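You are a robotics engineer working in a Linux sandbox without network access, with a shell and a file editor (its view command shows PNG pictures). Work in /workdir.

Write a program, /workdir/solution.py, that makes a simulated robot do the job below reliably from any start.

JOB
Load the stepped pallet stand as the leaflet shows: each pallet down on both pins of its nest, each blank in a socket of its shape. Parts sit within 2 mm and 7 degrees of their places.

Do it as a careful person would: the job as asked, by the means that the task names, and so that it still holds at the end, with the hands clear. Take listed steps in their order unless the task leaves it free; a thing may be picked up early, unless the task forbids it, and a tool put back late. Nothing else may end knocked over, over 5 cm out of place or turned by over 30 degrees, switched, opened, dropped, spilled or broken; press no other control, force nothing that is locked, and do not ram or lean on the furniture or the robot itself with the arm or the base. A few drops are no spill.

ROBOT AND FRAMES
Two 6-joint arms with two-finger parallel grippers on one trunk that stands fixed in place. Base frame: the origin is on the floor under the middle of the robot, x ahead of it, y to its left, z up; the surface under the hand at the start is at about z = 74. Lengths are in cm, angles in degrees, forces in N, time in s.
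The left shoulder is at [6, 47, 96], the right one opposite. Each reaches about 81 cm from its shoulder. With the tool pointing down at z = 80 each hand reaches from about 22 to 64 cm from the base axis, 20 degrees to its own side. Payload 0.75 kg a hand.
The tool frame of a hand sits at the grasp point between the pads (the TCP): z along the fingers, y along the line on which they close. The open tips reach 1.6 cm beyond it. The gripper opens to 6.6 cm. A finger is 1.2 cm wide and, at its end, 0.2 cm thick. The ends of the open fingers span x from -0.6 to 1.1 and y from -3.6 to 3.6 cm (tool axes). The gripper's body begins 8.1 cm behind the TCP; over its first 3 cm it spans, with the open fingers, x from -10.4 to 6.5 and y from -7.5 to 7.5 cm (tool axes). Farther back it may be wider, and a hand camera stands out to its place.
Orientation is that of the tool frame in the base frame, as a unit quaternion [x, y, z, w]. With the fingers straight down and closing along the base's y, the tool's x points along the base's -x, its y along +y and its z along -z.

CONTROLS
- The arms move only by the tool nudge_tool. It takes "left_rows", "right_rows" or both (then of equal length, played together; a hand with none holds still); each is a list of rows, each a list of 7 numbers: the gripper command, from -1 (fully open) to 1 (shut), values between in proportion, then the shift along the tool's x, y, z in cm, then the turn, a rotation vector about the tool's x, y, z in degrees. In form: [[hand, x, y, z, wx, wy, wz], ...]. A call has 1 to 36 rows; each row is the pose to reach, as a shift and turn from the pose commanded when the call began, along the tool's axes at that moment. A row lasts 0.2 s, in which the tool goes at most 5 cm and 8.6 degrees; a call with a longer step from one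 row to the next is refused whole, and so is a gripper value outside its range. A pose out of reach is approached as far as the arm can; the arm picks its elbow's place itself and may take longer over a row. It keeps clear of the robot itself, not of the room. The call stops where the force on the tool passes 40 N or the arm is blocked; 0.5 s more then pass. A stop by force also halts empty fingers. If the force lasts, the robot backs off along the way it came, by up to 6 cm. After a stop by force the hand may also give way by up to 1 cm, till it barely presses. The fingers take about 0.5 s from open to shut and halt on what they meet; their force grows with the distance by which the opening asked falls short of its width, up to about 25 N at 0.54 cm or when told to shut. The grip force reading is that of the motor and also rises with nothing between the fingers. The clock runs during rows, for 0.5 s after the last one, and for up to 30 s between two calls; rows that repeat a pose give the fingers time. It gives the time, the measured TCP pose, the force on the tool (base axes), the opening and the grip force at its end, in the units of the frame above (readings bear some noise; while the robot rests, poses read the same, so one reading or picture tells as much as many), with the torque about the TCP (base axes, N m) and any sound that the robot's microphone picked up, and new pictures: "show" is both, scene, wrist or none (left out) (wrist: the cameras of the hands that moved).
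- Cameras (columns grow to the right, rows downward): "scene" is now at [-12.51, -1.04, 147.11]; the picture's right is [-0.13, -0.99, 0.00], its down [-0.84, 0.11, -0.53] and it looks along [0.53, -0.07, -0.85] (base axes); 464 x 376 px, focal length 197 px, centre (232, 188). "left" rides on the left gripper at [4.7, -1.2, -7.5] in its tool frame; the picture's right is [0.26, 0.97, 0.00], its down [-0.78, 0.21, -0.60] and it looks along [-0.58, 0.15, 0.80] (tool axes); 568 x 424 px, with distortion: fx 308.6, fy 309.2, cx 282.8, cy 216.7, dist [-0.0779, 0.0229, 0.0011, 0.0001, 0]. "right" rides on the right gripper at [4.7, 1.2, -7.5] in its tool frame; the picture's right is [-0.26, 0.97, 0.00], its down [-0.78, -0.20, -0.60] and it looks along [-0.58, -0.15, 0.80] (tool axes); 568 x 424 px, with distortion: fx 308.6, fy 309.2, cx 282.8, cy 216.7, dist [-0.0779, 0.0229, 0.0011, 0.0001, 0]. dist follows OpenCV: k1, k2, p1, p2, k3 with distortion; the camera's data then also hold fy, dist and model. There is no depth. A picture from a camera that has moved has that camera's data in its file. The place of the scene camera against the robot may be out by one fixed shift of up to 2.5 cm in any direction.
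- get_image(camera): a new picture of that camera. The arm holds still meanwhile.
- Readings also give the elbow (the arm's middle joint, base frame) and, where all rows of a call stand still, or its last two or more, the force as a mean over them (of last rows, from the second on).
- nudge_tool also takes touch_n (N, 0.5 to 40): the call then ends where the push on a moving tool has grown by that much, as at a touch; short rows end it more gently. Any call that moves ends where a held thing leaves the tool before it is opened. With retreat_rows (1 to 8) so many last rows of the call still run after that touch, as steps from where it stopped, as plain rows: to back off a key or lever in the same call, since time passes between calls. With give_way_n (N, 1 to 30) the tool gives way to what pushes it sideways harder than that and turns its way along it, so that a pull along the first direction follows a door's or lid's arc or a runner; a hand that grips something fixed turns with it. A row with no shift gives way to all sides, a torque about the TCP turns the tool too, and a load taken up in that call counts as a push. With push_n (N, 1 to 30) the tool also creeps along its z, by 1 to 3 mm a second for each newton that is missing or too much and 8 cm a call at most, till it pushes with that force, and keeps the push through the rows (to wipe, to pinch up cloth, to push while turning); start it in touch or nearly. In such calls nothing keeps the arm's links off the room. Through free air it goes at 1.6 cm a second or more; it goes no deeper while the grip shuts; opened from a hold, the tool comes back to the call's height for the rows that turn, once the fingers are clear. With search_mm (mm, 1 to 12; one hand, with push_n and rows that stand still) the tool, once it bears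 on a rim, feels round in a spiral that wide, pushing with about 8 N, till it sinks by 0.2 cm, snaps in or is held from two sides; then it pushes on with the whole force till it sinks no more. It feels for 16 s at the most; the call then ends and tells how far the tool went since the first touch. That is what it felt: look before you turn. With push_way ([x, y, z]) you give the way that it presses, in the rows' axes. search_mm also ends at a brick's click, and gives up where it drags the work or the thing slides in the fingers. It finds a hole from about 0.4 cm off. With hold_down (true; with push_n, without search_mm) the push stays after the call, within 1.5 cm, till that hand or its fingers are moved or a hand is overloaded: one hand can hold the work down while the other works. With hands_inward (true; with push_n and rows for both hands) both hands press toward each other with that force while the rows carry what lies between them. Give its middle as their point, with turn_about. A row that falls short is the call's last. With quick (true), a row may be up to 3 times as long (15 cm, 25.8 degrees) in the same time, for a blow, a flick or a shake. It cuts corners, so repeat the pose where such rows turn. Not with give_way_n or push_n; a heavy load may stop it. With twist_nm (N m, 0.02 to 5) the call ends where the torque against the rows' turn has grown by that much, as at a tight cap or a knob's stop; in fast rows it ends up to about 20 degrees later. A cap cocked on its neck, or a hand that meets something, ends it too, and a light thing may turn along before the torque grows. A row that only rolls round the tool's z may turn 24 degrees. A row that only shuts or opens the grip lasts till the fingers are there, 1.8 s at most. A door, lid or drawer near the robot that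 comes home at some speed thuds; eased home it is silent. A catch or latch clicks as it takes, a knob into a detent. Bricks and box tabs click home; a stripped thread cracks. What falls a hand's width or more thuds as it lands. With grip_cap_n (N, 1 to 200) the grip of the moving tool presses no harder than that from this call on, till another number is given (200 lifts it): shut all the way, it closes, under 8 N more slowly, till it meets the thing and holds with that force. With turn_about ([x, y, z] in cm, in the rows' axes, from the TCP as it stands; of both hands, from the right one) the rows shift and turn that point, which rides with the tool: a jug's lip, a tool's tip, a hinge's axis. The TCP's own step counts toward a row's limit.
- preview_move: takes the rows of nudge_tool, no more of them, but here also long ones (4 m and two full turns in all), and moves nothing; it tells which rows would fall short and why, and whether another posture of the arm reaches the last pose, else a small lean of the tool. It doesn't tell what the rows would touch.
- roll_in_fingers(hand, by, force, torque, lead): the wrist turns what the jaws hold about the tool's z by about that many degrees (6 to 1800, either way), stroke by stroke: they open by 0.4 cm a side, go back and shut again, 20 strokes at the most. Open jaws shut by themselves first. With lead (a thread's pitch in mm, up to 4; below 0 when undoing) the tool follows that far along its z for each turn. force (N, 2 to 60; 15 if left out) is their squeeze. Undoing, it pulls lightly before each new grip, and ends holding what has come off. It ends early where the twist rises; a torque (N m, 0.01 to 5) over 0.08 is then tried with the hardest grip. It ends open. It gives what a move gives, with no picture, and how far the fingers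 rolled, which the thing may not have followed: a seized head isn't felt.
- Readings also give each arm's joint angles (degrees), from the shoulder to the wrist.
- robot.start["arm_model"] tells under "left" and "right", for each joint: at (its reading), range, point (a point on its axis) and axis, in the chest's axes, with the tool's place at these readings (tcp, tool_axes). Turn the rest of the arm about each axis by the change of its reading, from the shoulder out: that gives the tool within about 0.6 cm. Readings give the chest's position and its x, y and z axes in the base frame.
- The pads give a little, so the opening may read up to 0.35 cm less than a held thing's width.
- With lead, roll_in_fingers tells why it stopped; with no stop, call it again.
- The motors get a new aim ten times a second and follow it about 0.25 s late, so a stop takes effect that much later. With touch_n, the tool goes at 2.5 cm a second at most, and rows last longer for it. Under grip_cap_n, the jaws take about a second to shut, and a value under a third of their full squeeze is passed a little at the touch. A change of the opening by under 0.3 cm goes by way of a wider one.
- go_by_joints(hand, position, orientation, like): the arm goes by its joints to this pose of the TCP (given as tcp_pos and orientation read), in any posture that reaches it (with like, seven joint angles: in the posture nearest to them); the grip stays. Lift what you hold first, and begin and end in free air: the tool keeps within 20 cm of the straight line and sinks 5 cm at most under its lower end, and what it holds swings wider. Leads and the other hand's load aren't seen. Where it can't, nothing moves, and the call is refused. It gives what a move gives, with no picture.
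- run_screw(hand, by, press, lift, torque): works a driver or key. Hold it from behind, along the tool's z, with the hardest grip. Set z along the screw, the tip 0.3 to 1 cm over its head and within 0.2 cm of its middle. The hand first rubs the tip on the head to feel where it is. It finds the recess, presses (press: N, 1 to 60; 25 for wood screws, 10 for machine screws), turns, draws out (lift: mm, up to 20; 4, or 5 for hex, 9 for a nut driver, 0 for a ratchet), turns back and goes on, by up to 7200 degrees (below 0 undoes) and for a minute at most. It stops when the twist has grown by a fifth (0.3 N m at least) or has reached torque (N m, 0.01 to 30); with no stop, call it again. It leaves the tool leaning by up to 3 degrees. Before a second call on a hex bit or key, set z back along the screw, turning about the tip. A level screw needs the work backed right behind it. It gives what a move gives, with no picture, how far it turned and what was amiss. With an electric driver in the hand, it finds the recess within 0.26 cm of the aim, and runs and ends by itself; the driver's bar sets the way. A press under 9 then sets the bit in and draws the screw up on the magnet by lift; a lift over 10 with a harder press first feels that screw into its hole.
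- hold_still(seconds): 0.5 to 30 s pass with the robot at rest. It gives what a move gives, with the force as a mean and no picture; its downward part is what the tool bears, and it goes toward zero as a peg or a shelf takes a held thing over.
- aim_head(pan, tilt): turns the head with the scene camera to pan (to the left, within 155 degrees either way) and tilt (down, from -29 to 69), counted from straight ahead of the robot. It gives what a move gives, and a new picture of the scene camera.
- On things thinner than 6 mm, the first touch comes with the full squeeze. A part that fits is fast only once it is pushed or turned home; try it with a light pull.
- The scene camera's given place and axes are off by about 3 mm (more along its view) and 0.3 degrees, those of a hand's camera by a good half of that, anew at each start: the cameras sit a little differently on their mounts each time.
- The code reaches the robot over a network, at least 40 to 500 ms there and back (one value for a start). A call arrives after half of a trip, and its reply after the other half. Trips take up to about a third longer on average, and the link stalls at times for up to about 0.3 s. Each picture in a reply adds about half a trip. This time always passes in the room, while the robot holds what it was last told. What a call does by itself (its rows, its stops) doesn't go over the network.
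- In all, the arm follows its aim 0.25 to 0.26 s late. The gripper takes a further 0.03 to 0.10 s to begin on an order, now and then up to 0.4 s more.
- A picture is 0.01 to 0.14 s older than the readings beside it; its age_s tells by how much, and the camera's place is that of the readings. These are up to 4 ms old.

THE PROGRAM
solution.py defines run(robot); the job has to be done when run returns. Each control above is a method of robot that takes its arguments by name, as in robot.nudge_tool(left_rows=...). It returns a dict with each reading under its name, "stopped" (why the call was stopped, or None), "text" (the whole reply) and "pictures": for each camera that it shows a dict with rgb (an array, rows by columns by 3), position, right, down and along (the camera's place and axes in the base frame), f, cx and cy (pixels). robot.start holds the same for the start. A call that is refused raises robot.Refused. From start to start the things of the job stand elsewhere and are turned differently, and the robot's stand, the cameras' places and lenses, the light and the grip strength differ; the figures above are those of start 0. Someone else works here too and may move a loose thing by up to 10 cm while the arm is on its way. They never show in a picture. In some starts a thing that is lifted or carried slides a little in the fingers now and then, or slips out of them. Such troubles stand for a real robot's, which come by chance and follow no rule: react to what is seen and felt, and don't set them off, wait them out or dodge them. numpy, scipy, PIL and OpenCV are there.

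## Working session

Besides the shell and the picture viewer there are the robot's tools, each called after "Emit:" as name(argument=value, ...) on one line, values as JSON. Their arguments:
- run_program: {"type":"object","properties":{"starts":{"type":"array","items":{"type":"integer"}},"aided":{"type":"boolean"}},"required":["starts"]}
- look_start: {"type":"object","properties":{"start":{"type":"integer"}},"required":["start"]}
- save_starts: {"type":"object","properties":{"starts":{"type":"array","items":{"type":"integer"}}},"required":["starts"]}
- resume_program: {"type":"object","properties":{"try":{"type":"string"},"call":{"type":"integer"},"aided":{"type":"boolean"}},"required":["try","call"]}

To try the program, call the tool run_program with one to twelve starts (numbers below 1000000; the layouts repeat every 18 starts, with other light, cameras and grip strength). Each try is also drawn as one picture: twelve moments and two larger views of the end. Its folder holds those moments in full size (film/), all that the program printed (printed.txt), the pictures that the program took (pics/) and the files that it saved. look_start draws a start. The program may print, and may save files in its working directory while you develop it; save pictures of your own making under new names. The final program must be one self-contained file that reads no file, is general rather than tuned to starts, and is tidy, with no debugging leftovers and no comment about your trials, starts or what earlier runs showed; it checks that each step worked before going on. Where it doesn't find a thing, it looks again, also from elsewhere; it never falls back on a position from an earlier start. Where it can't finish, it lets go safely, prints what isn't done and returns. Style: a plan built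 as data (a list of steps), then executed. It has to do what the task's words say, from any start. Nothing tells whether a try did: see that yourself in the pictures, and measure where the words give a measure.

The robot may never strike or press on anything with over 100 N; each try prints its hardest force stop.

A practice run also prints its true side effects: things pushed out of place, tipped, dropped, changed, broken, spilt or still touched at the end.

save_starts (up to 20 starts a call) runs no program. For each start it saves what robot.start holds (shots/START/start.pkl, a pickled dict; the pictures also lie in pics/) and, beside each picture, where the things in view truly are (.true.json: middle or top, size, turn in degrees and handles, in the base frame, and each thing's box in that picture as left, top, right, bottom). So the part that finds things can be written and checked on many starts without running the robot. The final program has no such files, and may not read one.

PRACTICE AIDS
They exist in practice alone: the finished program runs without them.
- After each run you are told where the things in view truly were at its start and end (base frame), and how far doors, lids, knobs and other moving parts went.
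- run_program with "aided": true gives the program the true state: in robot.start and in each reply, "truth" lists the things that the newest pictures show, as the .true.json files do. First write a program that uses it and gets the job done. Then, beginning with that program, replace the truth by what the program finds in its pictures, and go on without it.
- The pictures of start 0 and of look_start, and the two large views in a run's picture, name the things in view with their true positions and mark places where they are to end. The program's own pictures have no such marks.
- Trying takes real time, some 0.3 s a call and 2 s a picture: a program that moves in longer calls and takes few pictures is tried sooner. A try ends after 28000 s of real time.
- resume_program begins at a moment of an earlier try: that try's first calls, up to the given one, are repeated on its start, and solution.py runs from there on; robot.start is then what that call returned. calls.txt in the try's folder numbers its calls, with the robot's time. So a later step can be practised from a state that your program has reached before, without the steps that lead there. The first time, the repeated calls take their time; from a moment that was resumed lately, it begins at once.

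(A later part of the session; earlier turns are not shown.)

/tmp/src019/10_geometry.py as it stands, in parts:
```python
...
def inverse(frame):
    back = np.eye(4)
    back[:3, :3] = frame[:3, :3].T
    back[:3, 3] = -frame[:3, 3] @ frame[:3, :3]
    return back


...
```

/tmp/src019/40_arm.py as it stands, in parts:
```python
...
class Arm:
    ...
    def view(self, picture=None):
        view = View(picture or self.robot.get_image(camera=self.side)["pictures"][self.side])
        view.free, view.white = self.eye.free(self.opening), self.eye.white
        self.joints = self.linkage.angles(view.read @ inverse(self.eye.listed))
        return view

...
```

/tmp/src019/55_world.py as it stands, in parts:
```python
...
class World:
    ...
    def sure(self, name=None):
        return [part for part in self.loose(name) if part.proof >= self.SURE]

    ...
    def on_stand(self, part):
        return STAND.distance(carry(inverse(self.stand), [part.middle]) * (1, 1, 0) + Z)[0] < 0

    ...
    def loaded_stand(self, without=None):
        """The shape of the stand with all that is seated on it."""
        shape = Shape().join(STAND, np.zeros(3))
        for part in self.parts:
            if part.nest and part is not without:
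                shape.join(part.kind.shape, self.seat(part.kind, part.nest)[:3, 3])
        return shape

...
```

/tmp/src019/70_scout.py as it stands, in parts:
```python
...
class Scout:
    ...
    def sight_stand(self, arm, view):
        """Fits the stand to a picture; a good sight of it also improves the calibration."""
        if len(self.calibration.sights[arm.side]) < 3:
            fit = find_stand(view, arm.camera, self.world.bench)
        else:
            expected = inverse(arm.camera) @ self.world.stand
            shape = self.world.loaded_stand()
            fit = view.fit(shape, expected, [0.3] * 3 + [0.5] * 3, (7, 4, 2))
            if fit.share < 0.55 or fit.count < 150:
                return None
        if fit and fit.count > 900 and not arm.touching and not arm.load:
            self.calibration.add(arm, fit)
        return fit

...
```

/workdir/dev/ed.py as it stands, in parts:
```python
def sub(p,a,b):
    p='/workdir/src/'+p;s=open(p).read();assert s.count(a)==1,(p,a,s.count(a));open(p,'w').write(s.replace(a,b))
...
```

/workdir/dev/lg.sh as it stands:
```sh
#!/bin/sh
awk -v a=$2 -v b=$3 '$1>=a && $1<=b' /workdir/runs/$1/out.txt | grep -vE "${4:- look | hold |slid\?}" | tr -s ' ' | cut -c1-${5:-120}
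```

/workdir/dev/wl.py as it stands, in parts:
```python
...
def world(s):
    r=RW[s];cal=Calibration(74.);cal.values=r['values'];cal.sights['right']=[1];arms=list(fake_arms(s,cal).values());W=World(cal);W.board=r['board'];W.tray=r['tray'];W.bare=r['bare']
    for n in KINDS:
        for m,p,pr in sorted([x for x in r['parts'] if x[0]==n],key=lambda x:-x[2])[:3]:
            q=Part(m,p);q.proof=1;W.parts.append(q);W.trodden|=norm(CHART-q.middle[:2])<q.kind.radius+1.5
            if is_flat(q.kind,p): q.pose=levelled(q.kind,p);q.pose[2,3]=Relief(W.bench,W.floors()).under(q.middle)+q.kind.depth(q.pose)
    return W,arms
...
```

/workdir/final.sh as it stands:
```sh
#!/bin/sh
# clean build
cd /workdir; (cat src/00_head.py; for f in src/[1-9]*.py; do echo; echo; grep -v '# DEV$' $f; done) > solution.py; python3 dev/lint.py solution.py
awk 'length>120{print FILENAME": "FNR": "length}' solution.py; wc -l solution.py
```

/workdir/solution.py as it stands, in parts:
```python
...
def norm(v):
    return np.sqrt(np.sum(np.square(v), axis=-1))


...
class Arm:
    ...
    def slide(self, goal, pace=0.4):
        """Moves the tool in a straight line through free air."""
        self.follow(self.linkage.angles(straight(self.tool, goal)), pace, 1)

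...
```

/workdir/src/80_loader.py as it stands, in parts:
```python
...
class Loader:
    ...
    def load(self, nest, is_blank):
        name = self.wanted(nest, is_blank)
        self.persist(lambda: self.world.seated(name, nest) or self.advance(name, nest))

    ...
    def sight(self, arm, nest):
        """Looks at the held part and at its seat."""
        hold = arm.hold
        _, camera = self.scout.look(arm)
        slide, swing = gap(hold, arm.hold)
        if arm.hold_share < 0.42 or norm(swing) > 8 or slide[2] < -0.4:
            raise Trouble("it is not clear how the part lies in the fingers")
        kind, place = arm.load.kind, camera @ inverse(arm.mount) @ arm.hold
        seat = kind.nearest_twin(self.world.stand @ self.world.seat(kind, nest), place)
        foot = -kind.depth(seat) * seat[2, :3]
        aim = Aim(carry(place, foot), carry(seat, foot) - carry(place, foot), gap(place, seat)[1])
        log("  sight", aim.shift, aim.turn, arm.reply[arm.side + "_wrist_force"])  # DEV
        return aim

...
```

View /tmp/m.png

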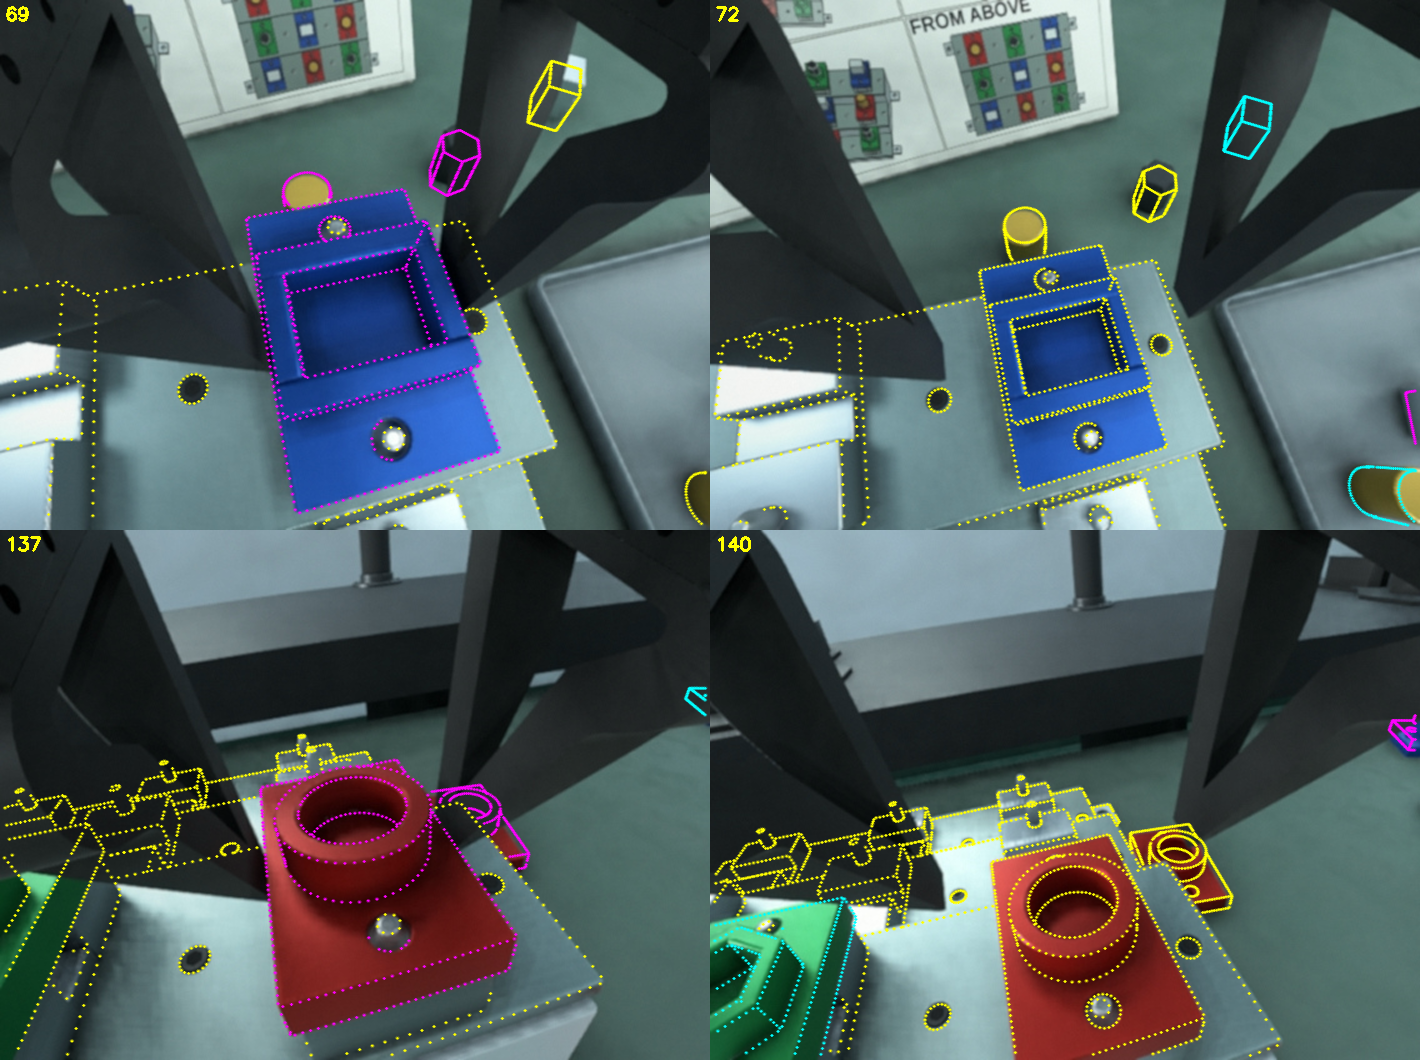

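```bash
cd /workdir/dev; export OMP_NUM_THREADS=1 OPENBLAS_NUM_THREADS=1; python3 - <<'E'
from ed import *
sub('70_scout.py','''            expected = inverse(arm.camera) @ self.world.stand
            shape = self.world.loaded_stand()
            fit = view.fit(shape, expected, [0.3] * 3 + [0.5] * 3, (7, 4, 2))
''','''            back, shape = inverse(arm.camera), self.world.loaded_stand()
            loose = [(part.kind.shape, back @ part.pose) for part in self.world.sure() if self.world.on_stand(part)]
            fit = view.fit(shape, back @ self.world.stand, [0.3] * 3 + [0.5] * 3, (7, 4, 2), loose)
''')
E
cd ..; ./build.sh | grep -v attr; dev/lg.sh 019_start44 436 522 " look | hold |slid\?|hover" 110; dev/lg.sh 019_start36 122 152 " look |slid\?" 110;  dev/lg.sh 019_start41 460 472 " look |slid\?" 110
```

```text
unused: ['yaw_of', 'truth', 'terms']
439 937 seated aluminium (1, 1) [-0.03 0.04 0.04 -0.03 -0.15 0.1 ] 0.07 0.58 124 0.06
439 937 close [ 0.02 0.1 -0.02 1.84 0.92 0.99] 0.73 108
441 942 shut 2.12 [-0.05 -0. -0.15 -0.11 0.09 0.09]
443 944 SLID 0.56 0.79 64 69 [ 0.29 0.14 -0.14 0.3 -0.61 -0.01]
443 944 PUT True [ 42.66 -35.34 83.42] cost 2.18 opening 4.00 lean 30.00
445 949 SLID 0.76 0.78 70 92 [ 0.19 0.09 -0.18 0.44 -6.74 -0.41]
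445 949 sight [ 0.12 -0.04 -3.66] [-6.66 0.72 -0.89] [-9.5, -6.6, 0.0]
447 953 SLID 0.68 0.75 92 114 [ 0.23 -0.08 -0.14 1.12 -9.61 0.64]
447 953 sight [-0.23 0.12 -2. ] [-2.92 1.1 0.82] [-9.6, -7.7, 0.3]
449 956 sight [-0.11 -0.06 -1.66] [ 0.29 0.33 -0.21] [-10.3, -7.3, 1.0]
451 958 SLID 0.71 0.77 109 112 [ 0.32 -0.07 -0.44 0.73 -7.51 0.73]
451 958 sight [-0.1 -0.17 -1.97] [ 2.33 -0.13 0.39] [-3.3, -2.4, 1.1]
453 961 SLID 0.75 0.72 111 70 [ 0.23 0.07 -0. -0.45 -2.34 -0.12]
453 961 sight [ 0.07 0.24 -0.98] [ 5.46 -1.39 0.02] [11.9, 8.3, -5.1]
455 965 sight [ 0.09 0.01 -1.65] [ 0.18 0.24 -0.46] [12.2, 8.8, -5.2]
457 967 SLID 0.65 0.80 75 112 [ 0.06 -0.08 0.33 1.57 -14.39 0.45]
457 967 TROUBLE it is not clear how the part lies in the fingers 
460 972 SLID 0.77 0.80 113 107 [ 0.24 -0.07 -0.15 1.48 -9.09 0.67]
460 972 PUT False [43. -9.5 75.63] cost 1.82 opening 4.00 lean 39.01
463 982 lowered 0.60
466 986 PICK aluminium (1, 1) right [43.84 -9.38 75.41] cost 11.36 slop 0 width 2.20 opening 4.00 lean 1.37
470 994 close [-0.04 -0.02 0.29 0.92 -0.77 0.07] 0.63 131
472 998 shut 2.10 [ 0. -0.19 0.16 0.09 0.28 -0.1 ]
474 1000 PUT True [ 42.65 -35.32 83.43] cost 1.30 opening 4.00 lean 0.00
476 1006 sight [ 0.18 0.11 -3.52] [ 0.38 -0.46 0.56] [13.4, 4.1, -2.8]
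478 1009 sight [-0.28 0.05 -3.02] [-0.81 2.36 0.44] [1.6, 0.3, 3.6]
480 1012 sight [ 0.27 -0.02 -1.74] [-0.22 -0.43 -0.19] [-10.4, -3.5, -0.5]
482 1015 sight [ 0.01 -0.07 -1.65] [-0.31 -0.26 -0.23] [-9.4, -2.9, 2.1]
484 1017 sight [-0.12 0.03 -1.6 ] [-0.02 0.07 -0.27] [-4.8, -0.5, 2.1]
486 1020 sight [-0.13 0.02 -1.46] [-0.04 0.01 0.14] [-2.8, -1.0, 3.2]
488 1022 sight [-0.07 -0.06 -1.29] [-0.19 -0.41 0.23] [-4.1, -1.9, 1.3]
489 1025 entered 0.05
490 1029 WIGGLED 0.05
491 1032 WIGGLED 0.30
492 1034 down 0.27
493 1034 SLID 0.57 0.70 75 75 [ 0.02 0.02 -0.04 -0.7 -16.3 0.23]
493 1034 TROUBLE it is not clear how the part lies in the fingers 
496 1039 SLID 0.62 0.78 79 112 [ 0.27 -0.06 -0.28 0.47 -12.44 -0.22]
496 1039 PUT False [43. -9.5 75.63] cost 0.25 opening 4.00 lean 12.74
498 1045 SLID 0.71 0.68 111 117 [-0.05 -0.07 0.03 1.24 -4.31 0.39]
499 1049 lowered 0.59
502 1054 PICK aluminium (1, 1) right [ 57.14 -52.72 75.33] cost 12.43 slop 0 width 2.20 opening 4.00 lean 20.3
506 1068 close [-0.07 0.02 -0.32 0.66 1.38 0.18] 0.90 110
508 1072 shut 2.10 [ 0.03 0.06 0.32 0.14 -0.15 -0.01]
510 1074 PUT True [ 42.65 -35.32 83.43] cost 1.69 opening 4.00 lean 20.00
512 1079 sight [-0.17 -0.06 -3.61] [-0.22 0.58 0.48] [12.9, 0.7, -3.5]
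514 1082 sight [-0.16 0.03 -3.06] [-0.06 1.31 0.02] [1.3, -0.4, 4.4]
516 1086 sight [ 0.03 -0.01 -1.82] [-0.14 0.96 -0.48] [0.2, -0.1, 4.2]
517 1089 entered 0.71
518 1091 down -0.07
519 1091 sight [-0.03 0.03 0.06] [-0.54 1.46 0.29] [1.6, -0.9, 11.0]
522 1096 seated aluminium (1, 1) [ 0.02 -0.05 -0.08 -0.02 -0. -0.32] 0.06 0.90 91 0.02
522 1096 STEP seat the blank of nest B-1
522 1096 PICK steel (1, 0) right [ 46.98 -86.53 75.55] cost 10.76 slop 0 width 2.20 opening 4.00 lean 0.14
123 280 seated red (1, 2) [ 0. 0. -0. 0.21 -1.12 0.28] 0.00 0.68 404 0.96
123 280 STEP seat the pallet of nest B-2
123 280 PICK blue (1, 1) right [43.16 2.48 75.59] cost 11.55 slop 0 width 4.60 opening 6.40 lean 19.89
125 288 hover [ 0.01 0.26 -0.14 -0.48 -0.35 -0.26] 2.64 1.00
127 291 close [ 0. -0.01 -0.06 -0.25 0.14 0.02] 0.69 433
129 296 shut 4.54 [ 0.02 -0.21 -0.13 -0.4 -0.05 -0.19]
131 298 hold 0.67 399 [ 0.1 -0.01 0.06 -0.49 0.28 -0.06] 4.54
131 298 PUT True [ 43.09 -34.64 80.71] cost 0.69 opening 6.40 lean 20.00
134 309 hold 0.29 396 [ 0.17 -0.06 0.06 -0.36 -0.29 -0.4 ] 4.53
134 309 SLID 0.29 0.68 396 418 [ -0.55 -0.03 0.73 0.14 -18.1 -0.01]
134 309 TROUBLE it is not clear how the part lies in the fingers 
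137 314 hold 0.34 394 [ -0.55 -0.04 1.01 -0.22 -16.79 -0.17] 4.12
137 314 SLID 0.34 0.43 394 376 [ 0.34 -0.05 0.2 -1.01 -7.39 -0.57]
137 314 PUT False [31. 0. 74.11] cost 1.28 opening 6.40 lean 27.50
139 321 hold 0.22 376 [ 0.35 -0.07 0.02 -1.2 -7.81 -1.41] 4.12
139 321 SLID 0.22 0.31 376 392 [ 0.04 0.06 0.07 -1.04 -25.8 -0.49]
140 327 lowered 1.66
143 331 PICK blue (1, 1) right [31.36 0.92 75.42] cost 10.66 slop 0 width 4.60 opening 6.40 lean 1.00
145 340 hover [ 0. -0. -0.03 -0.53 0.06 0.13] 2.73 1.00
147 343 close [-0.02 -0.03 -0. -0.08 -0.17 -0.05] 0.66 463
149 348 shut 4.51 [-0.17 -0.06 0.03 -0.18 0.24 -0.11]
150 352 TROUBLE the right arm stopped (its fingers are empty) 
151 354 LOST blue [31.46 1.07 77.69]
460 788 hold 0.87 54 [ 0.06 -0.08 0.04 0.77 -0.88 0.27] 2.38
460 788 PUT True [ 34.9 -34.77 80.49] cost 0.69 opening 4.30 lean 20.00
462 794 hold 0.80 54 [ 0.04 -0.07 0.07 0.19 -0.63 0.08] 2.38
462 794 sight [-0.23 0.19 -3.08] [0.06 1.09 0. ] [0.8, 1.4, 4.5]
464 796 hold 0.85 54 [ 0.04 -0.04 0.08 0.06 -0.43 0.02] 2.38
464 796 sight [ 0.04 0.02 -2.27] [-0.18 0.59 -0. ] [1.1, 0.4, 3.3]
466 798 hold 0.81 54 [ 0.03 -0.03 0.11 -0.04 -0.32 -0.02] 2.38
466 798 sight [-0.05 -0.04 -1.71] [-0.23 0.89 0. ] [1.2, 1.5, 3.8]
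467 800 entered 0.59
468 802 down -0.22
469 802 hold 0.74 40 [ 0.05 -0.01 0.09 -0.01 0.03 -0.01] 2.38
469 802 SLID 0.74 0.83 40 41 [ -0.17 -0. -0.05 -0.05 -10.88 -0.04]
469 802 TROUBLE it is not clear how the part lies in the fingers 
472 806 hold 0.88 50 [ -0.17 -0.03 -0.02 -0.05 -10.93 -0.04] 2.38
472 806 PUT False [ 43. -64. 76.11] cost 0.93 opening 4.30 lean 30.69
```

```bash
cd /workdir/dev; python3 - <<'E'
from ed import *
sub('80_loader.py','''        if arm.hold_share < 0.42 or norm(swing) > 8 or slide[2] < -0.4:
''','''        if arm.hold_share < 0.42 or (arm.load.kind.is_blank and (norm(swing) > 8 or slide[2] < -0.4)):
''')
E
cd ..; ./final.sh; cp solution.py /tmp/solution020.py; rm -rf /tmp/src020; cp -r src /tmp/src020; python3 -c "
import time;t=time.time();import solution;print(time.time()-t)"; ls runs/019_start36; head -c 600 runs/019_start36/calls.txt
```

```text
attr? suppress 2223
attr? query 1263
unused: []
2239 solution.py
0.5481138229370117
calls.txt
film
film.png
out.txt
pics
printed.txt
solution.py
trace.pkl
1 4.2 s nudge_tool
2 7.7 s nudge_tool
3 8.1 s get_image
4 11.8 s nudge_tool
5 12.2 s get_image
6 16.1 s nudge_tool
7 16.6 s get_image
8 22.7 s nudge_tool
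9 26.1 s nudge_tool
10 26.5 s get_image
11 30.1 s nudge_tool
12 30.5 s get_image
13 35.1 s nudge_tool
14 35.5 s get_image
15 42.9 s nudge_tool
16 43.3 s get_image
17 50.6 s nudge_tool
18 51.0 s get_image
19 59.9 s nudge_tool
20 60.3 s get_image
21 66.1 s nudge_tool
22 66.5 s get_image
23 72.0 s nudge_tool
24 72.4 s get_image
25 76.9 s nudge_tool
26 77.3 s get_image
27 84.7 s nudge_tool
28 88.1 s nudge_tool
29 88.5 s get_image
30 93.6 s nudge_
```

Emit:
run_program(starts=[1001,1002,1003,1004,1005,1006,1007,1008,1009,1010,1011,1012])

```text
start 1001: the program ran to its end; ended at 1380 s after 686 calls; force stops 0; side effects: none; picture: runs/020_start1001/film.png
truly, at the start (base frame, cm): blue pallet middle [52.0, -4.8, 75.2], turned -64.0 degrees; small aluminium block middle [62.8, -56.9, 75.7], turned 104.0 degrees; red pallet middle [36.7, -9.4, 75.2], turned -62.0 degrees; round brass blank middle [46.9, -46.9, 75.7], turned -145.0 degrees; green pallet middle [46.6, 13.1, 75.2], turned 97.0 degrees; hexagon steel blank middle [35.3, -60.1, 76.1], turned 23.0 degrees; green pallet middle [61.5, 17.8, 75.2], turned 121.0 degrees; blue pallet middle [45.7, 3.8, 75.2], turned -92.0 degrees; small aluminium block middle [56.3, -69.8, 76.1], turned 42.0 degrees; red pallet middle [63.5, -4.0, 75.2], turned 65.0 degrees; round brass blank middle [53.3, -80.0, 75.7], turned -93.0 degrees; red pallet middle [67.6, -39.0, 75.2], turned 76.0 degrees; round brass blank middle [30.5, -39.6, 75.7], turned -82.0 degrees; green pallet middle [61.6, 6.3, 75.2], turned 7.0 degrees; blue pallet middle [36.1, 9.8, 75.2], turned 167.0 degrees
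truly, at the end (base frame, cm): blue pallet middle [47.5, -30.0, 81.8], turned -90.0 degrees; small aluminium block middle [55.7, -40.0, 86.5], turned -90.0 degrees; red pallet middle [47.5, -40.0, 81.8], turned -90.0 degrees; round brass blank middle [39.3, -30.0, 80.5], turned -145.0 degrees; green pallet middle [55.7, -30.0, 84.8], turned 90.0 degrees; hexagon steel blank middle [55.7, -30.0, 86.5], turned -30.0 degrees; green pallet middle [47.5, -20.0, 81.8], turned 90.0 degrees; hexagon steel blank middle [47.5, -20.0, 83.5], turned -90.0 degrees; blue pallet middle [39.3, -20.0, 78.8], turned -90.0 degrees; small aluminium block middle [47.5, -30.0, 83.5], turned -90.0 degrees; red pallet middle [39.3, -30.0, 78.8], turned -90.0 degrees; round brass blank middle [47.5, -40.0, 83.5], turned -93.0 degrees; red pallet middle [55.7, -20.0, 84.8], turned -90.0 degrees; round brass blank middle [55.7, -20.0, 86.5], turned -86.0 degrees; green pallet middle [39.3, -40.0, 78.8], turned -90.0 degrees; hexagon steel blank middle [39.3, -40.0, 80.5], turned -90.0 degrees
The stand is loaded.

start 1002: the program ran to its end; ended at 1002 s after 545 calls; force stops 0; side effects: none; picture: runs/020_start1002/film.png
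truly, at the start (base frame, cm): blue pallet middle [40.1, 24.1, 75.2], turned -153.0 degrees; small aluminium block middle [31.6, -71.1, 76.1], turned 2.0 degrees; red pallet middle [53.2, -5.4, 75.2], turned 86.0 degrees; round brass blank middle [59.4, -37.8, 75.7], turned -158.0 degrees; green pallet middle [31.1, 3.9, 75.2], turned -164.0 degrees; hexagon steel blank middle [31.1, -61.8, 76.1], turned 62.0 degrees; green pallet middle [40.2, 3.6, 75.2], turned -131.0 degrees; hexagon steel blank middle [35.7, -67.4, 76.1], turned 8.0 degrees; blue pallet middle [21.9, -2.3, 75.2], turned -149.0 degrees; small aluminium block middle [55.0, -50.8, 75.7], turned 27.0 degrees; red pallet middle [38.8, -8.9, 75.2], turned -134.0 degrees; round brass blank middle [42.5, -51.4, 76.1], turned -69.0 degrees; red pallet middle [57.8, -17.7, 75.2], turned 12.0 degrees; round brass blank middle [61.2, -52.7, 75.7], turned -112.0 degrees; green pallet middle [56.2, 13.9, 75.2], turned 176.0 degrees; hexagon steel blank middle [33.9, -79.8, 75.7], turned 124.0 degrees
truly, at the end (base frame, cm): blue pallet middle [29.3, -20.0, 78.8], turned 90.0 degrees; small aluminium block middle [29.3, -20.0, 80.5], turned -90.0 degrees; red pallet middle [37.5, -40.0, 81.8], turned -90.0 degrees; round brass blank middle [45.8, -20.0, 86.5], turned -161.0 degrees; green pallet middle [45.7, -30.0, 84.8], turned -90.0 degrees; hexagon steel blank middle [37.5, -20.0, 83.5], turned 30.0 degrees; green pallet middle [37.5, -20.0, 81.8], turned 90.0 degrees; hexagon steel blank middle [29.3, -40.0, 80.5], turned -30.0 degrees; blue pallet middle [45.7, -40.0, 84.8], turned 90.0 degrees; small aluminium block middle [45.7, -40.0, 86.5], turned 90.0 degrees; red pallet middle [45.7,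 -20.0, 84.8], turned 90.0 degrees; round brass blank middle [37.5, -40.0, 83.5], turned -64.0 degrees; red pallet middle [29.3, -30.0, 78.8], turned -90.0 degrees; round brass blank middle [29.3, -29.9, 80.5], turned -112.0 degrees; green pallet middle [29.3, -40.0, 78.8], turned 90.0 degrees; hexagon steel blank middle [45.7, -30.0, 86.5], turned 90.0 degrees
The stand is loaded.

start 1003: the program ran to its end; ended at 953 s after 539 calls; force stops 0; side effects: none; picture: runs/020_start1003/film.png
truly, at the start (base frame, cm): blue pallet middle [22.7, 1.0, 75.2], turned -111.0 degrees; small aluminium block middle [30.8, -70.9, 76.1], turned -99.0 degrees; red pallet middle [25.1, -9.9, 75.2], turned -92.0 degrees; round brass blank middle [37.3, -71.0, 76.1], turned 64.0 degrees; green pallet middle [42.5, 4.9, 75.2], turned 88.0 degrees; hexagon steel blank middle [59.3, -39.9, 75.7], turned 114.0 degrees; green pallet middle [36.7, 16.0, 75.2], turned -66.0 degrees; hexagon steel blank middle [31.7, -84.2, 75.7], turned -146.0 degrees; blue pallet middle [31.0, 1.3, 75.2], turned -1.0 degrees; small aluminium block middle [52.4, -32.3, 75.7], turned -78.0 degrees; red pallet middle [39.8, -5.6, 75.2], turned -77.0 degrees; round brass blank middle [42.5, -78.7, 75.7], turned -57.0 degrees; red pallet middle [55.5, -18.0, 75.2], turned -15.0 degrees; round brass blank middle [33.3, -49.0, 75.7], turned -101.0 degrees; green pallet middle [50.5, 13.6, 75.2], turned 13.0 degrees; hexagon steel blank middle [42.2, -63.9, 76.1], turned 102.0 degrees
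truly, at the end (base frame, cm): blue pallet middle [45.7, -40.0, 84.8], turned 90.0 degrees; small aluminium block middle [37.6, -30.0, 83.5], turned 90.0 degrees; red pallet middle [37.5, -40.0, 81.8], turned 90.0 degrees; round brass blank middle [37.5, -40.0, 83.5], turned 64.0 degrees; green pallet middle [45.7, -30.0, 84.8], turned -90.0 degrees; hexagon steel blank middle [29.3, -40.1, 80.5], turned 90.0 degrees; green pallet middle [37.5, -20.0, 81.8], turned -90.0 degrees; hexagon steel blank middle [37.5, -20.0, 83.5], turned -150.0 degrees; blue pallet middle [37.5, -30.0, 81.8], turned -90.0 degrees; small aluminium block middle [45.8, -40.0, 86.5], turned 90.0 degrees; red pallet middle [45.7, -20.0, 84.8], turned -90.0 degrees; round brass blank middle [45.8, -20.0, 86.5], turned -58.0 degrees; red pallet middle [29.3, -30.0, 78.8], turned -90.0 degrees; round brass blank middle [29.4, -30.0, 80.5], turned -86.0 degrees; green pallet middle [29.3, -40.0, 78.8], turned -90.0 degrees; hexagon steel blank middle [45.7, -30.0, 86.5], turned 90.0 degrees
The stand is loaded.

start 1004: the program ran to its end; ended at 1274 s after 612 calls; force stops 0; side effects: none; picture: runs/020_start1004/film.png
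truly, at the start (base frame, cm): blue pallet middle [63.3, 34.8, 75.2], turned -166.0 degrees; small aluminium block middle [47.1, -46.1, 76.1], turned 143.0 degrees; red pallet middle [36.9, 9.2, 75.2], turned -177.0 degrees; green pallet middle [32.1, 23.2, 75.2], turned 141.0 degrees; hexagon steel blank middle [36.7, -45.2, 76.1], turned 43.0 degrees; green pallet middle [42.8, 37.8, 75.2], turned -120.0 degrees; hexagon steel blank middle [38.9, -51.5, 76.1], turned 31.0 degrees; blue pallet middle [46.9, 9.6, 75.2], turned -171.0 degrees; small aluminium block middle [62.3, -32.9, 75.7], turned 12.0 degrees; red pallet middle [41.9, 18.8, 75.2], turned -64.0 degrees; round brass blank middle [36.0, -34.4, 75.9], turned -8.0 degrees; red pallet middle [60.6, 6.8, 75.2], turned -36.0 degrees; round brass blank middle [50.9, -51.7, 76.1], turned -119.0 degrees; green pallet middle [60.8, 25.8, 75.2], turned -106.0 degrees; hexagon steel blank middle [54.5, -62.5, 75.7], turned -22.0 degrees; blue pallet middle [56.7, 16.8, 75.2], turned -95.0 degrees
truly, at the end (base frame, cm): blue pallet middle [39.3, -5.0, 78.8], turned -90.0 degrees; small aluminium block middle [55.7, -25.0, 86.5], turned 90.0 degrees; red pallet middle [55.7, -5.0, 84.8], turned 90.0 degrees; round brass blank middle [47.5, -25.0, 83.5], turned -108.0 degrees; green pallet middle [55.7, -15.0, 84.8], turned 90.0 degrees; hexagon steel blank middle [39.3, -25.0, 80.5], turned 31.0 degrees; green pallet middle [47.5, -5.0, 81.8], turned 90.0 degrees; hexagon steel blank middle [47.5, -5.0, 83.5], turned 150.0 degrees; blue pallet middle [55.7, -25.0, 84.8], turned 90.0 degrees; small aluminium block middle [39.3, -5.0, 80.5], turned -90.0 degrees; red pallet middle [47.5, -25.0, 81.8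], turned -90.0 degrees; round brass blank middle [39.3, -14.9, 80.5], turned 14.0 degrees; red pallet middle [39.3, -15.0, 78.8], turned -90.0 degrees; round brass blank middle [55.7, -5.0, 86.5], turned -16.0 degrees; green pallet middle [39.3, -25.0, 78.8], turned 90.0 degrees; hexagon steel blank middle [55.7, -15.0, 86.5], turned 30.0 degrees
The stand is loaded.

start 1005: the program ran to its end; ended at 1041 s after 581 calls; force stops 0; side effects: none; picture: runs/020_start1005/film.png
truly, at the start (base frame, cm): blue pallet middle [25.6, 18.2, 75.2], turned -98.0 degrees; small aluminium block middle [64.6, -22.5, 75.7], turned 64.0 degrees; red pallet middle [26.0, 6.8, 75.2], turned -80.0 degrees; round brass blank middle [42.4, -55.5, 76.1], turned 87.0 degrees; green pallet middle [40.5, 5.6, 75.2], turned -14.0 degrees; hexagon steel blank middle [44.9, -47.4, 76.1], turned -33.0 degrees; green pallet middle [33.0, 26.9, 75.2], turned -108.0 degrees; hexagon steel blank middle [24.8, -39.0, 76.1], turned 161.0 degrees; blue pallet middle [47.8, 15.9, 75.2], turned -80.0 degrees; small aluminium block middle [62.6, -30.6, 75.7], turned 150.0 degrees; red pallet middle [35.4, 35.6, 75.2], turned -73.0 degrees; round brass blank middle [43.4, -62.2, 75.7], turned -97.0 degrees; red pallet middle [51.0, 7.5, 75.2], turned 91.0 degrees; round brass blank middle [60.6, -47.3, 75.7], turned -124.0 degrees; green pallet middle [61.8, 7.2, 75.2], turned 129.0 degrees; hexagon steel blank middle [52.9, -54.1, 75.7], turned -23.0 degrees
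truly, at the end (base frame, cm): blue pallet middle [42.5, -15.0, 81.8], turned 90.0 degrees; small aluminium block middle [34.4, -5.0, 80.5], turned -90.0 degrees; red pallet middle [50.7, -5.0, 84.8], turned -90.0 degrees; round brass blank middle [34.4, -15.0, 80.5], turned 88.0 degrees; green pallet middle [50.7, -15.0, 84.8], turned -90.0 degrees; hexagon steel blank middle [42.5, -5.0, 83.5], turned 30.0 degrees; green pallet middle [42.5, -5.0, 81.8], turned 90.0 degrees; hexagon steel blank middle [34.3, -25.0, 80.5], turned 150.0 degrees; blue pallet middle [50.7, -25.0, 84.8], turned -90.0 degrees; small aluminium block middle [42.5, -15.0, 83.5], turned 90.0 degrees; red pallet middle [42.5, -25.0, 81.8], turned -90.0 degrees; round brass blank middle [50.7, -5.0, 86.5], turned 116.0 degrees; red pallet middle [34.3, -15.0, 78.8], turned 90.0 degrees; round brass blank middle [42.5, -25.0, 83.5], turned -121.0 degrees; green pallet middle [34.3, -25.0, 78.8], turned 90.0 degrees; hexagon steel blank middle [50.7, -15.0, 86.5], turned -30.0 degrees
The stand is loaded.

start 1006: the program ran to its end; ended at 909 s after 533 calls; force stops 0; side effects: none; picture: runs/020_start1006/film.png
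truly, at the start (base frame, cm): blue pallet middle [26.3, -0.5, 75.2], turned -80.0 degrees; small aluminium block middle [25.9, -60.9, 76.1], turned -142.0 degrees; red pallet middle [36.1, -9.3, 75.2], turned 81.0 degrees; round brass blank middle [46.4, -71.2, 76.1], turned 54.0 degrees; green pallet middle [48.3, -7.9, 75.2], turned -18.0 degrees; hexagon steel blank middle [53.7, -40.6, 75.7], turned 12.0 degrees; green pallet middle [24.9, 9.0, 75.2], turned 48.0 degrees; blue pallet middle [37.0, -0.2, 75.2], turned -61.0 degrees; small aluminium block middle [42.8, -48.9, 75.7], turned -43.0 degrees; red pallet middle [53.0, 1.4, 75.2], turned -109.0 degrees; round brass blank middle [58.9, -40.7, 75.7], turned 26.0 degrees; red pallet middle [58.1, -22.3, 75.2], turned 86.0 degrees; round brass blank middle [35.7, -68.5, 76.1], turned 93.0 degrees; green pallet middle [49.3, 14.8, 75.2], turned -172.0 degrees; hexagon steel blank middle [58.5, -49.4, 75.7], turned 34.0 degrees; blue pallet middle [37.0, 12.1, 75.2], turned -53.0 degrees
truly, at the end (base frame, cm): blue pallet middle [29.3, -20.0, 78.8], turned -90.0 degrees; small aluminium block middle [29.3, -20.0, 80.5], turned 90.0 degrees; red pallet middle [37.5, -40.0, 81.8], turned -90.0 degrees; round brass blank middle [29.3, -29.9, 80.5], turned 57.0 degrees; green pallet middle [37.5, -20.0, 81.8], turned -90.0 degrees; hexagon steel blank middle [29.3, -40.0, 80.5], turned 31.0 degrees; green pallet middle [45.7, -30.0, 84.8], turned -90.0 degrees; hexagon steel blank middle [37.5, -20.0, 83.5], turned 150.0 degrees; blue pallet middle [45.7, -40.0, 84.8], turned 90.0 degrees; small aluminium block middle [37.6, -30.0, 83.5], turned -90.0 degrees; red pallet middle [29.3, -30.0, 78.8],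 turned 90.0 degrees; round brass blank middle [37.6, -40.0, 83.5], turned 26.0 degrees; red pallet middle [45.7, -20.0, 84.8], turned -90.0 degrees; round brass blank middle [45.8, -20.0, 86.5], turned 93.0 degrees; green pallet middle [29.3, -40.0, 78.8], turned -90.0 degrees; blue pallet middle [37.5, -30.0, 81.8], turned -90.0 degrees
The stand is loaded.

start 1007: the program ran to its end; ended at 1419 s after 662 calls; force stops 0; side effects: none; picture: runs/020_start1007/film.png
truly, at the start (base frame, cm): blue pallet middle [54.2, -1.6, 75.2], turned 4.0 degrees; small aluminium block middle [44.2, -60.2, 76.1], turned 179.0 degrees; red pallet middle [31.4, -9.8, 75.2], turned -67.0 degrees; round brass blank middle [63.0, -73.1, 75.7], turned 31.0 degrees; green pallet middle [30.9, 10.8, 75.2], turned -88.0 degrees; hexagon steel blank middle [49.3, -79.3, 75.7], turned 127.0 degrees; green pallet middle [45.4, 7.7, 75.2], turned -95.0 degrees; hexagon steel blank middle [37.4, -55.5, 76.1], turned 134.0 degrees; blue pallet middle [40.0, 0.6, 75.2], turned -83.0 degrees; small aluminium block middle [38.0, -78.0, 75.7], turned 161.0 degrees; red pallet middle [44.0, -10.0, 75.2], turned -83.0 degrees; round brass blank middle [64.0, -58.1, 75.7], turned -32.0 degrees; red pallet middle [51.2, 20.2, 75.2], turned 156.0 degrees; round brass blank middle [65.2, -52.1, 75.7], turned -14.0 degrees; green pallet middle [56.4, 10.5, 75.2], turned 87.0 degrees; hexagon steel blank middle [29.9, -42.8, 75.7], turned 29.0 degrees
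truly, at the end (base frame, cm): blue pallet middle [39.3, -20.0, 78.8], turned -90.0 degrees; small aluminium block middle [55.7, -40.0, 86.5], turned 90.0 degrees; red pallet middle [55.7, -20.0, 84.8], turned -90.0 degrees; round brass blank middle [39.3, -30.0, 80.5], turned 32.0 degrees; green pallet middle [55.7, -30.0, 84.8], turned -90.0 degrees; hexagon steel blank middle [47.5, -20.0, 83.5], turned 90.0 degrees; green pallet middle [47.5, -20.0, 81.8], turned -90.0 degrees; hexagon steel blank middle [55.8, -30.0, 86.5], turned 90.0 degrees; blue pallet middle [55.7, -40.0, 84.8], turned 90.0 degrees; small aluminium block middle [39.3, -20.0, 80.5], turned 90.0 degrees; red pallet middle [47.5, -40.0, 81.8], turned -90.0 degrees; round brass blank middle [55.7, -20.0, 86.5], turned -30.0 degrees; red pallet middle [39.3, -30.0, 78.8], turned 90.0 degrees; round brass blank middle [47.6, -40.0, 83.5], turned 0.0 degrees; green pallet middle [39.3, -40.0, 78.8], turned -90.0 degrees; hexagon steel blank middle [39.4, -40.0, 80.5], turned 30.0 degrees
The stand is loaded.

start 1008: the program ran to its end; ended at 903 s after 523 calls; force stops 0; side effects: none; picture: runs/020_start1008/film.png
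truly, at the start (base frame, cm): blue pallet middle [28.8, -2.8, 75.2], turned -103.0 degrees; small aluminium block middle [68.4, -58.8, 75.7], turned 47.0 degrees; red pallet middle [26.7, -13.5, 75.2], turned -78.0 degrees; round brass blank middle [60.7, -56.0, 75.7], turned 29.0 degrees; green pallet middle [30.7, 10.7, 75.2], turned -89.0 degrees; hexagon steel blank middle [57.4, -74.6, 75.7], turned 29.0 degrees; green pallet middle [42.5, 16.5, 75.2], turned -153.0 degrees; hexagon steel blank middle [41.2, -66.5, 76.1], turned -78.0 degrees; blue pallet middle [43.0, 2.3, 75.2], turned -72.0 degrees; small aluminium block middle [39.8, -86.0, 75.7], turned 153.0 degrees; red pallet middle [44.0, -12.0, 75.2], turned 144.0 degrees; round brass blank middle [61.6, -43.8, 75.7], turned 109.0 degrees; red pallet middle [65.3, -30.2, 75.2], turned -15.0 degrees; round brass blank middle [30.1, -84.6, 75.7], turned 149.0 degrees; green pallet middle [53.2, 7.2, 75.2], turned -107.0 degrees; hexagon steel blank middle [25.0, -48.6, 75.7], turned 175.0 degrees
truly, at the end (base frame, cm): blue pallet middle [50.7, -45.0, 84.8], turned 90.0 degrees; small aluminium block middle [34.3, -25.0, 80.5], turned 90.0 degrees; red pallet middle [50.7, -25.0, 84.8], turned -90.0 degrees; round brass blank middle [42.5, -45.0, 83.5], turned 26.0 degrees; green pallet middle [50.7, -35.0, 84.8], turned -90.0 degrees; hexagon steel blank middle [42.5, -25.0, 83.5], turned 30.0 degrees; green pallet middle [42.5, -25.0, 81.8], turned 90.0 degrees; hexagon steel blank middle [50.7, -35.0, 86.5], turned -90.0 degrees; blue pallet middle [42.5, -35.0, 81.8], turned 90.0 degrees; small aluminium block middle [50.7, -45.0, 86.5], turned 90.0 degrees; red pallet middle [42.5,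 -45.0, 81.8], turned 90.0 degrees; round brass blank middle [34.3, -34.9, 80.5], turned 110.0 degrees; red pallet middle [34.3, -35.0, 78.8], turned -90.0 degrees; round brass blank middle [50.7, -24.9, 86.5], turned 180.0 degrees; green pallet middle [34.3, -45.0, 78.8], turned 90.0 degrees; hexagon steel blank middle [34.3, -45.0, 80.5], turned 150.0 degrees
The stand is loaded.

start 1009: the program ran to its end; ended at 862 s after 473 calls; force stops 0; side effects: none; picture: runs/020_start1009/film.png
truly, at the start (base frame, cm): blue pallet middle [35.1, -8.4, 75.2], turned -113.0 degrees; small aluminium block middle [56.6, -38.8, 75.7], turned -161.0 degrees; red pallet middle [36.0, -19.9, 75.2], turned 154.0 degrees; round brass blank middle [35.1, -58.5, 75.7], turned -14.0 degrees; green pallet middle [27.0, 4.8, 75.2], turned -4.0 degrees; hexagon steel blank middle [43.3, -76.5, 76.1], turned 167.0 degrees; green pallet middle [37.9, 4.7, 75.2], turned -137.0 degrees; hexagon steel blank middle [38.1, -75.0, 76.1], turned -156.0 degrees; blue pallet middle [47.5, 4.7, 75.2], turned 13.0 degrees; small aluminium block middle [34.5, -87.4, 75.7], turned -5.0 degrees; red pallet middle [44.9, -9.0, 75.2], turned 167.0 degrees; red pallet middle [47.9, -18.0, 75.2], turned 75.0 degrees; round brass blank middle [55.6, -67.6, 75.7], turned 59.0 degrees; green pallet middle [23.6, -16.1, 75.2], turned -5.0 degrees; hexagon steel blank middle [38.0, -65.8, 76.1], turned 166.0 degrees; blue pallet middle [57.4, -30.2, 75.2], turned -118.0 degrees
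truly, at the end (base frame, cm): blue pallet middle [37.5, -40.0, 81.8], turned 90.0 degrees; small aluminium block middle [29.3, -29.9, 80.5], turned 90.0 degrees; red pallet middle [37.5, -50.0, 81.8], turned -90.0 degrees; round brass blank middle [29.3, -40.0, 80.5], turned -12.0 degrees; green pallet middle [37.5, -30.0, 81.8], turned -90.0 degrees; hexagon steel blank middle [45.7, -40.0, 86.5], turned 150.0 degrees; green pallet middle [45.7, -40.0, 84.8], turned -90.0 degrees; hexagon steel blank middle [37.6, -30.0, 83.5], turned -150.0 degrees; blue pallet middle [29.3, -30.0, 78.8], turned -90.0 degrees; small aluminium block middle [45.7, -50.1, 86.5], turned 90.0 degrees; red pallet middle [45.7, -30.0, 84.8], turned 90.0 degrees; round brass blank middle [37.4, -50.0, 83.5], turned 115.0 degrees; red pallet middle [29.3, -40.0, 78.8], turned -90.0 degrees; round brass blank middle [45.8, -30.0, 86.5], turned 53.0 degrees; green pallet middle [29.3, -50.0, 78.8], turned 90.0 degrees; hexagon steel blank middle [29.3, -50.0, 80.5], turned 150.0 degrees
The stand is loaded.

start 1010: the program did not end by itself; ended at 33 s after 14 calls; force stops 0; side effects: none; picture: runs/020_start1010/film.png
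truly, at the start (base frame, cm): blue pallet middle [24.5, 13.0, 75.2], turned -103.0 degrees; small aluminium block middle [58.5, -19.8, 75.7], turned 126.0 degrees; red pallet middle [36.0, 7.8, 75.2], turned -103.0 degrees; round brass blank middle [29.3, -65.0, 75.7], turned -156.0 degrees; green pallet middle [28.3, 28.5, 75.2], turned 20.0 degrees; hexagon steel blank middle [56.0, -46.8, 75.7], turned 136.0 degrees; green pallet middle [54.1, 34.2, 75.2], turned -18.0 degrees; blue pallet middle [35.1, 18.2, 75.2], turned 4.0 degrees; red pallet middle [55.9, -11.2, 75.2], turned -132.0 degrees; round brass blank middle [41.7, -54.7, 76.1], turned -58.0 degrees; red pallet middle [53.5, 5.0, 75.2], turned 57.0 degrees; round brass blank middle [41.3, -32.8, 75.7], turned 29.0 degrees; green pallet middle [41.0, 29.1, 75.2], turned 123.0 degrees; hexagon steel blank middle [32.9, -42.0, 76.1], turned 7.0 degrees; blue pallet middle [46.2, 14.3, 75.2], turned 121.0 degrees; small aluminium block middle [52.0, -53.3, 75.7], turned 89.0 degrees
truly, at the end (base frame, cm): blue pallet middle [24.5, 13.0, 75.2], turned -103.0 degrees; small aluminium block middle [58.5, -19.8, 75.7], turned 126.0 degrees; red pallet middle [36.0, 7.8, 75.2], turned -103.0 degrees; round brass blank middle [29.3, -65.0, 75.7], turned -156.0 degrees; green pallet middle [28.3, 28.5, 75.2], turned 20.0 degrees; hexagon steel blank middle [56.0, -46.8, 75.7], turned 136.0 degrees; green pallet middle [54.1, 34.2, 75.2], turned -18.0 degrees; hexagon steel blank middle [20.9, -30.8, 75.7], turned 87.0 degrees; blue pallet middle [35.1, 18.2, 75.2], turned 4.0 degrees; small aluminium block middle [56.9, -29.4, 75.7], turned -173.0 degrees; red pallet middle [55.9, -11.2, 75.2],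 turned -132.0 degrees; round brass blank middle [41.7, -54.7, 76.1], turned -58.0 degrees; red pallet middle [53.5, 5.0, 75.2], turned 57.0 degrees; round brass blank middle [41.3, -32.8, 75.7], turned 29.0 degrees; green pallet middle [41.0, 29.1, 75.2], turned 123.0 degrees; hexagon steel blank middle [32.9, -42.0, 76.1], turned 7.0 degrees

start 1011: the program ran to its end; ended at 955 s after 520 calls; force stops 0; side effects: none; picture: runs/020_start1011/film.png
truly, at the start (base frame, cm): blue pallet middle [29.5, 2.5, 75.2], turned -70.0 degrees; small aluminium block middle [36.1, -69.0, 76.1], turned 119.0 degrees; red pallet middle [31.4, -5.9, 75.2], turned -95.0 degrees; round brass blank middle [56.7, -41.0, 75.7], turned 129.0 degrees; green pallet middle [26.6, 14.3, 75.2], turned -105.0 degrees; hexagon steel blank middle [36.4, -63.3, 76.1], turned 44.0 degrees; green pallet middle [37.4, 13.4, 75.2], turned -175.0 degrees; hexagon steel blank middle [36.3, -48.3, 75.7], turned -119.0 degrees; blue pallet middle [43.3, 1.6, 75.2], turned 178.0 degrees; small aluminium block middle [58.5, -48.4, 75.7], turned -13.0 degrees; red pallet middle [55.6, -27.1, 75.2], turned 147.0 degrees; round brass blank middle [41.0, -52.8, 76.1], turned 2.0 degrees; red pallet middle [56.1, -5.6, 75.2], turned 172.0 degrees; round brass blank middle [38.8, -78.6, 75.7], turned -116.0 degrees; green pallet middle [45.9, 17.5, 75.2], turned -150.0 degrees; hexagon steel blank middle [22.3, -47.6, 75.7], turned -75.0 degrees
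truly, at the end (base frame, cm): blue pallet middle [45.7, -40.0, 84.8], turned 90.0 degrees; small aluminium block middle [37.5, -30.0, 83.5], turned 89.0 degrees; red pallet middle [45.7, -20.0, 84.8], turned 90.0 degrees; round brass blank middle [37.5, -40.0, 83.5], turned 126.0 degrees; green pallet middle [37.5, -20.0, 81.8], turned 90.0 degrees; hexagon steel blank middle [45.8, -30.0, 86.5], turned 30.0 degrees; green pallet middle [45.7, -30.0, 84.8], turned -90.0 degrees; hexagon steel blank middle [37.6, -20.0, 83.5], turned -150.0 degrees; blue pallet middle [37.5, -30.0, 81.8], turned 90.0 degrees; small aluminium block middle [45.7, -40.0, 86.5], turned 90.0 degrees; red pallet middle [29.3, -30.0, 78.8], turned -90.0 degrees; round brass blank middle [29.3, -30.0, 80.5], turned 1.0 degrees; red pallet middle [37.5, -40.0, 81.8], turned -90.0 degrees; round brass blank middle [45.8, -20.0, 86.5], turned -111.0 degrees; green pallet middle [29.3, -40.0, 78.8], turned 90.0 degrees; hexagon steel blank middle [29.3, -40.0, 80.5], turned -90.0 degrees
The stand is loaded.

start 1012: the program ran to its end; ended at 949 s after 532 calls; force stops 0; side effects: none; picture: runs/020_start1012/film.png
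truly, at the start (base frame, cm): blue pallet middle [29.0, 21.7, 75.2], turned -28.0 degrees; small aluminium block middle [42.4, -76.8, 75.7], turned -146.0 degrees; red pallet middle [22.2, -11.7, 75.2], turned -77.0 degrees; round brass blank middle [42.4, -68.9, 76.1], turned 138.0 degrees; green pallet middle [24.6, 0.9, 75.2], turned -174.0 degrees; hexagon steel blank middle [32.9, -49.2, 75.7], turned -138.0 degrees; green pallet middle [39.7, 12.0, 75.2], turned 59.0 degrees; hexagon steel blank middle [33.6, -82.7, 75.7], turned -47.0 degrees; blue pallet middle [37.6, -3.0, 75.2], turned 123.0 degrees; small aluminium block middle [38.5, -61.2, 76.1], turned 158.0 degrees; red pallet middle [35.8, -11.2, 75.2], turned 83.0 degrees; round brass blank middle [55.2, -40.1, 75.7], turned 106.0 degrees; red pallet middle [54.6, -10.9, 75.2], turned 137.0 degrees; round brass blank middle [36.1, -55.5, 76.1], turned -12.0 degrees; green pallet middle [50.4, 14.7, 75.2], turned 165.0 degrees; hexagon steel blank middle [57.2, -49.8, 75.7], turned -158.0 degrees
truly, at the end (base frame, cm): blue pallet middle [37.5, -30.0, 81.8], turned -90.0 degrees; small aluminium block middle [37.5, -30.0, 83.5], turned 91.0 degrees; red pallet middle [45.7, -20.0, 84.8], turned -90.0 degrees; round brass blank middle [37.5, -40.0, 83.5], turned 146.0 degrees; green pallet middle [45.7, -30.0, 84.8], turned 90.0 degrees; hexagon steel blank middle [29.3, -40.0, 80.5], turned -151.0 degrees; green pallet middle [29.3, -40.0, 78.8], turned -90.0 degrees; hexagon steel blank middle [37.5, -20.0, 83.5], turned -90.0 degrees; blue pallet middle [45.7, -40.0, 84.8], turned 90.0 degrees; small aluminium block middle [45.7, -40.0, 86.5], turned 90.0 degrees; red pallet middle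 [29.3, -30.0, 78.8], turned 90.0 degrees; round brass blank middle [29.3, -29.9, 80.5], turned 105.0 degrees; red pallet middle [37.5, -40.0, 81.8], turned 90.0 degrees; round brass blank middle [45.7, -20.0, 86.5], turned 17.0 degrees; green pallet middle [37.5, -20.0, 81.8], turned 90.0 degrees; hexagon steel blank middle [45.7, -30.0, 86.5], turned -150.0 degrees
The stand is loaded.
```

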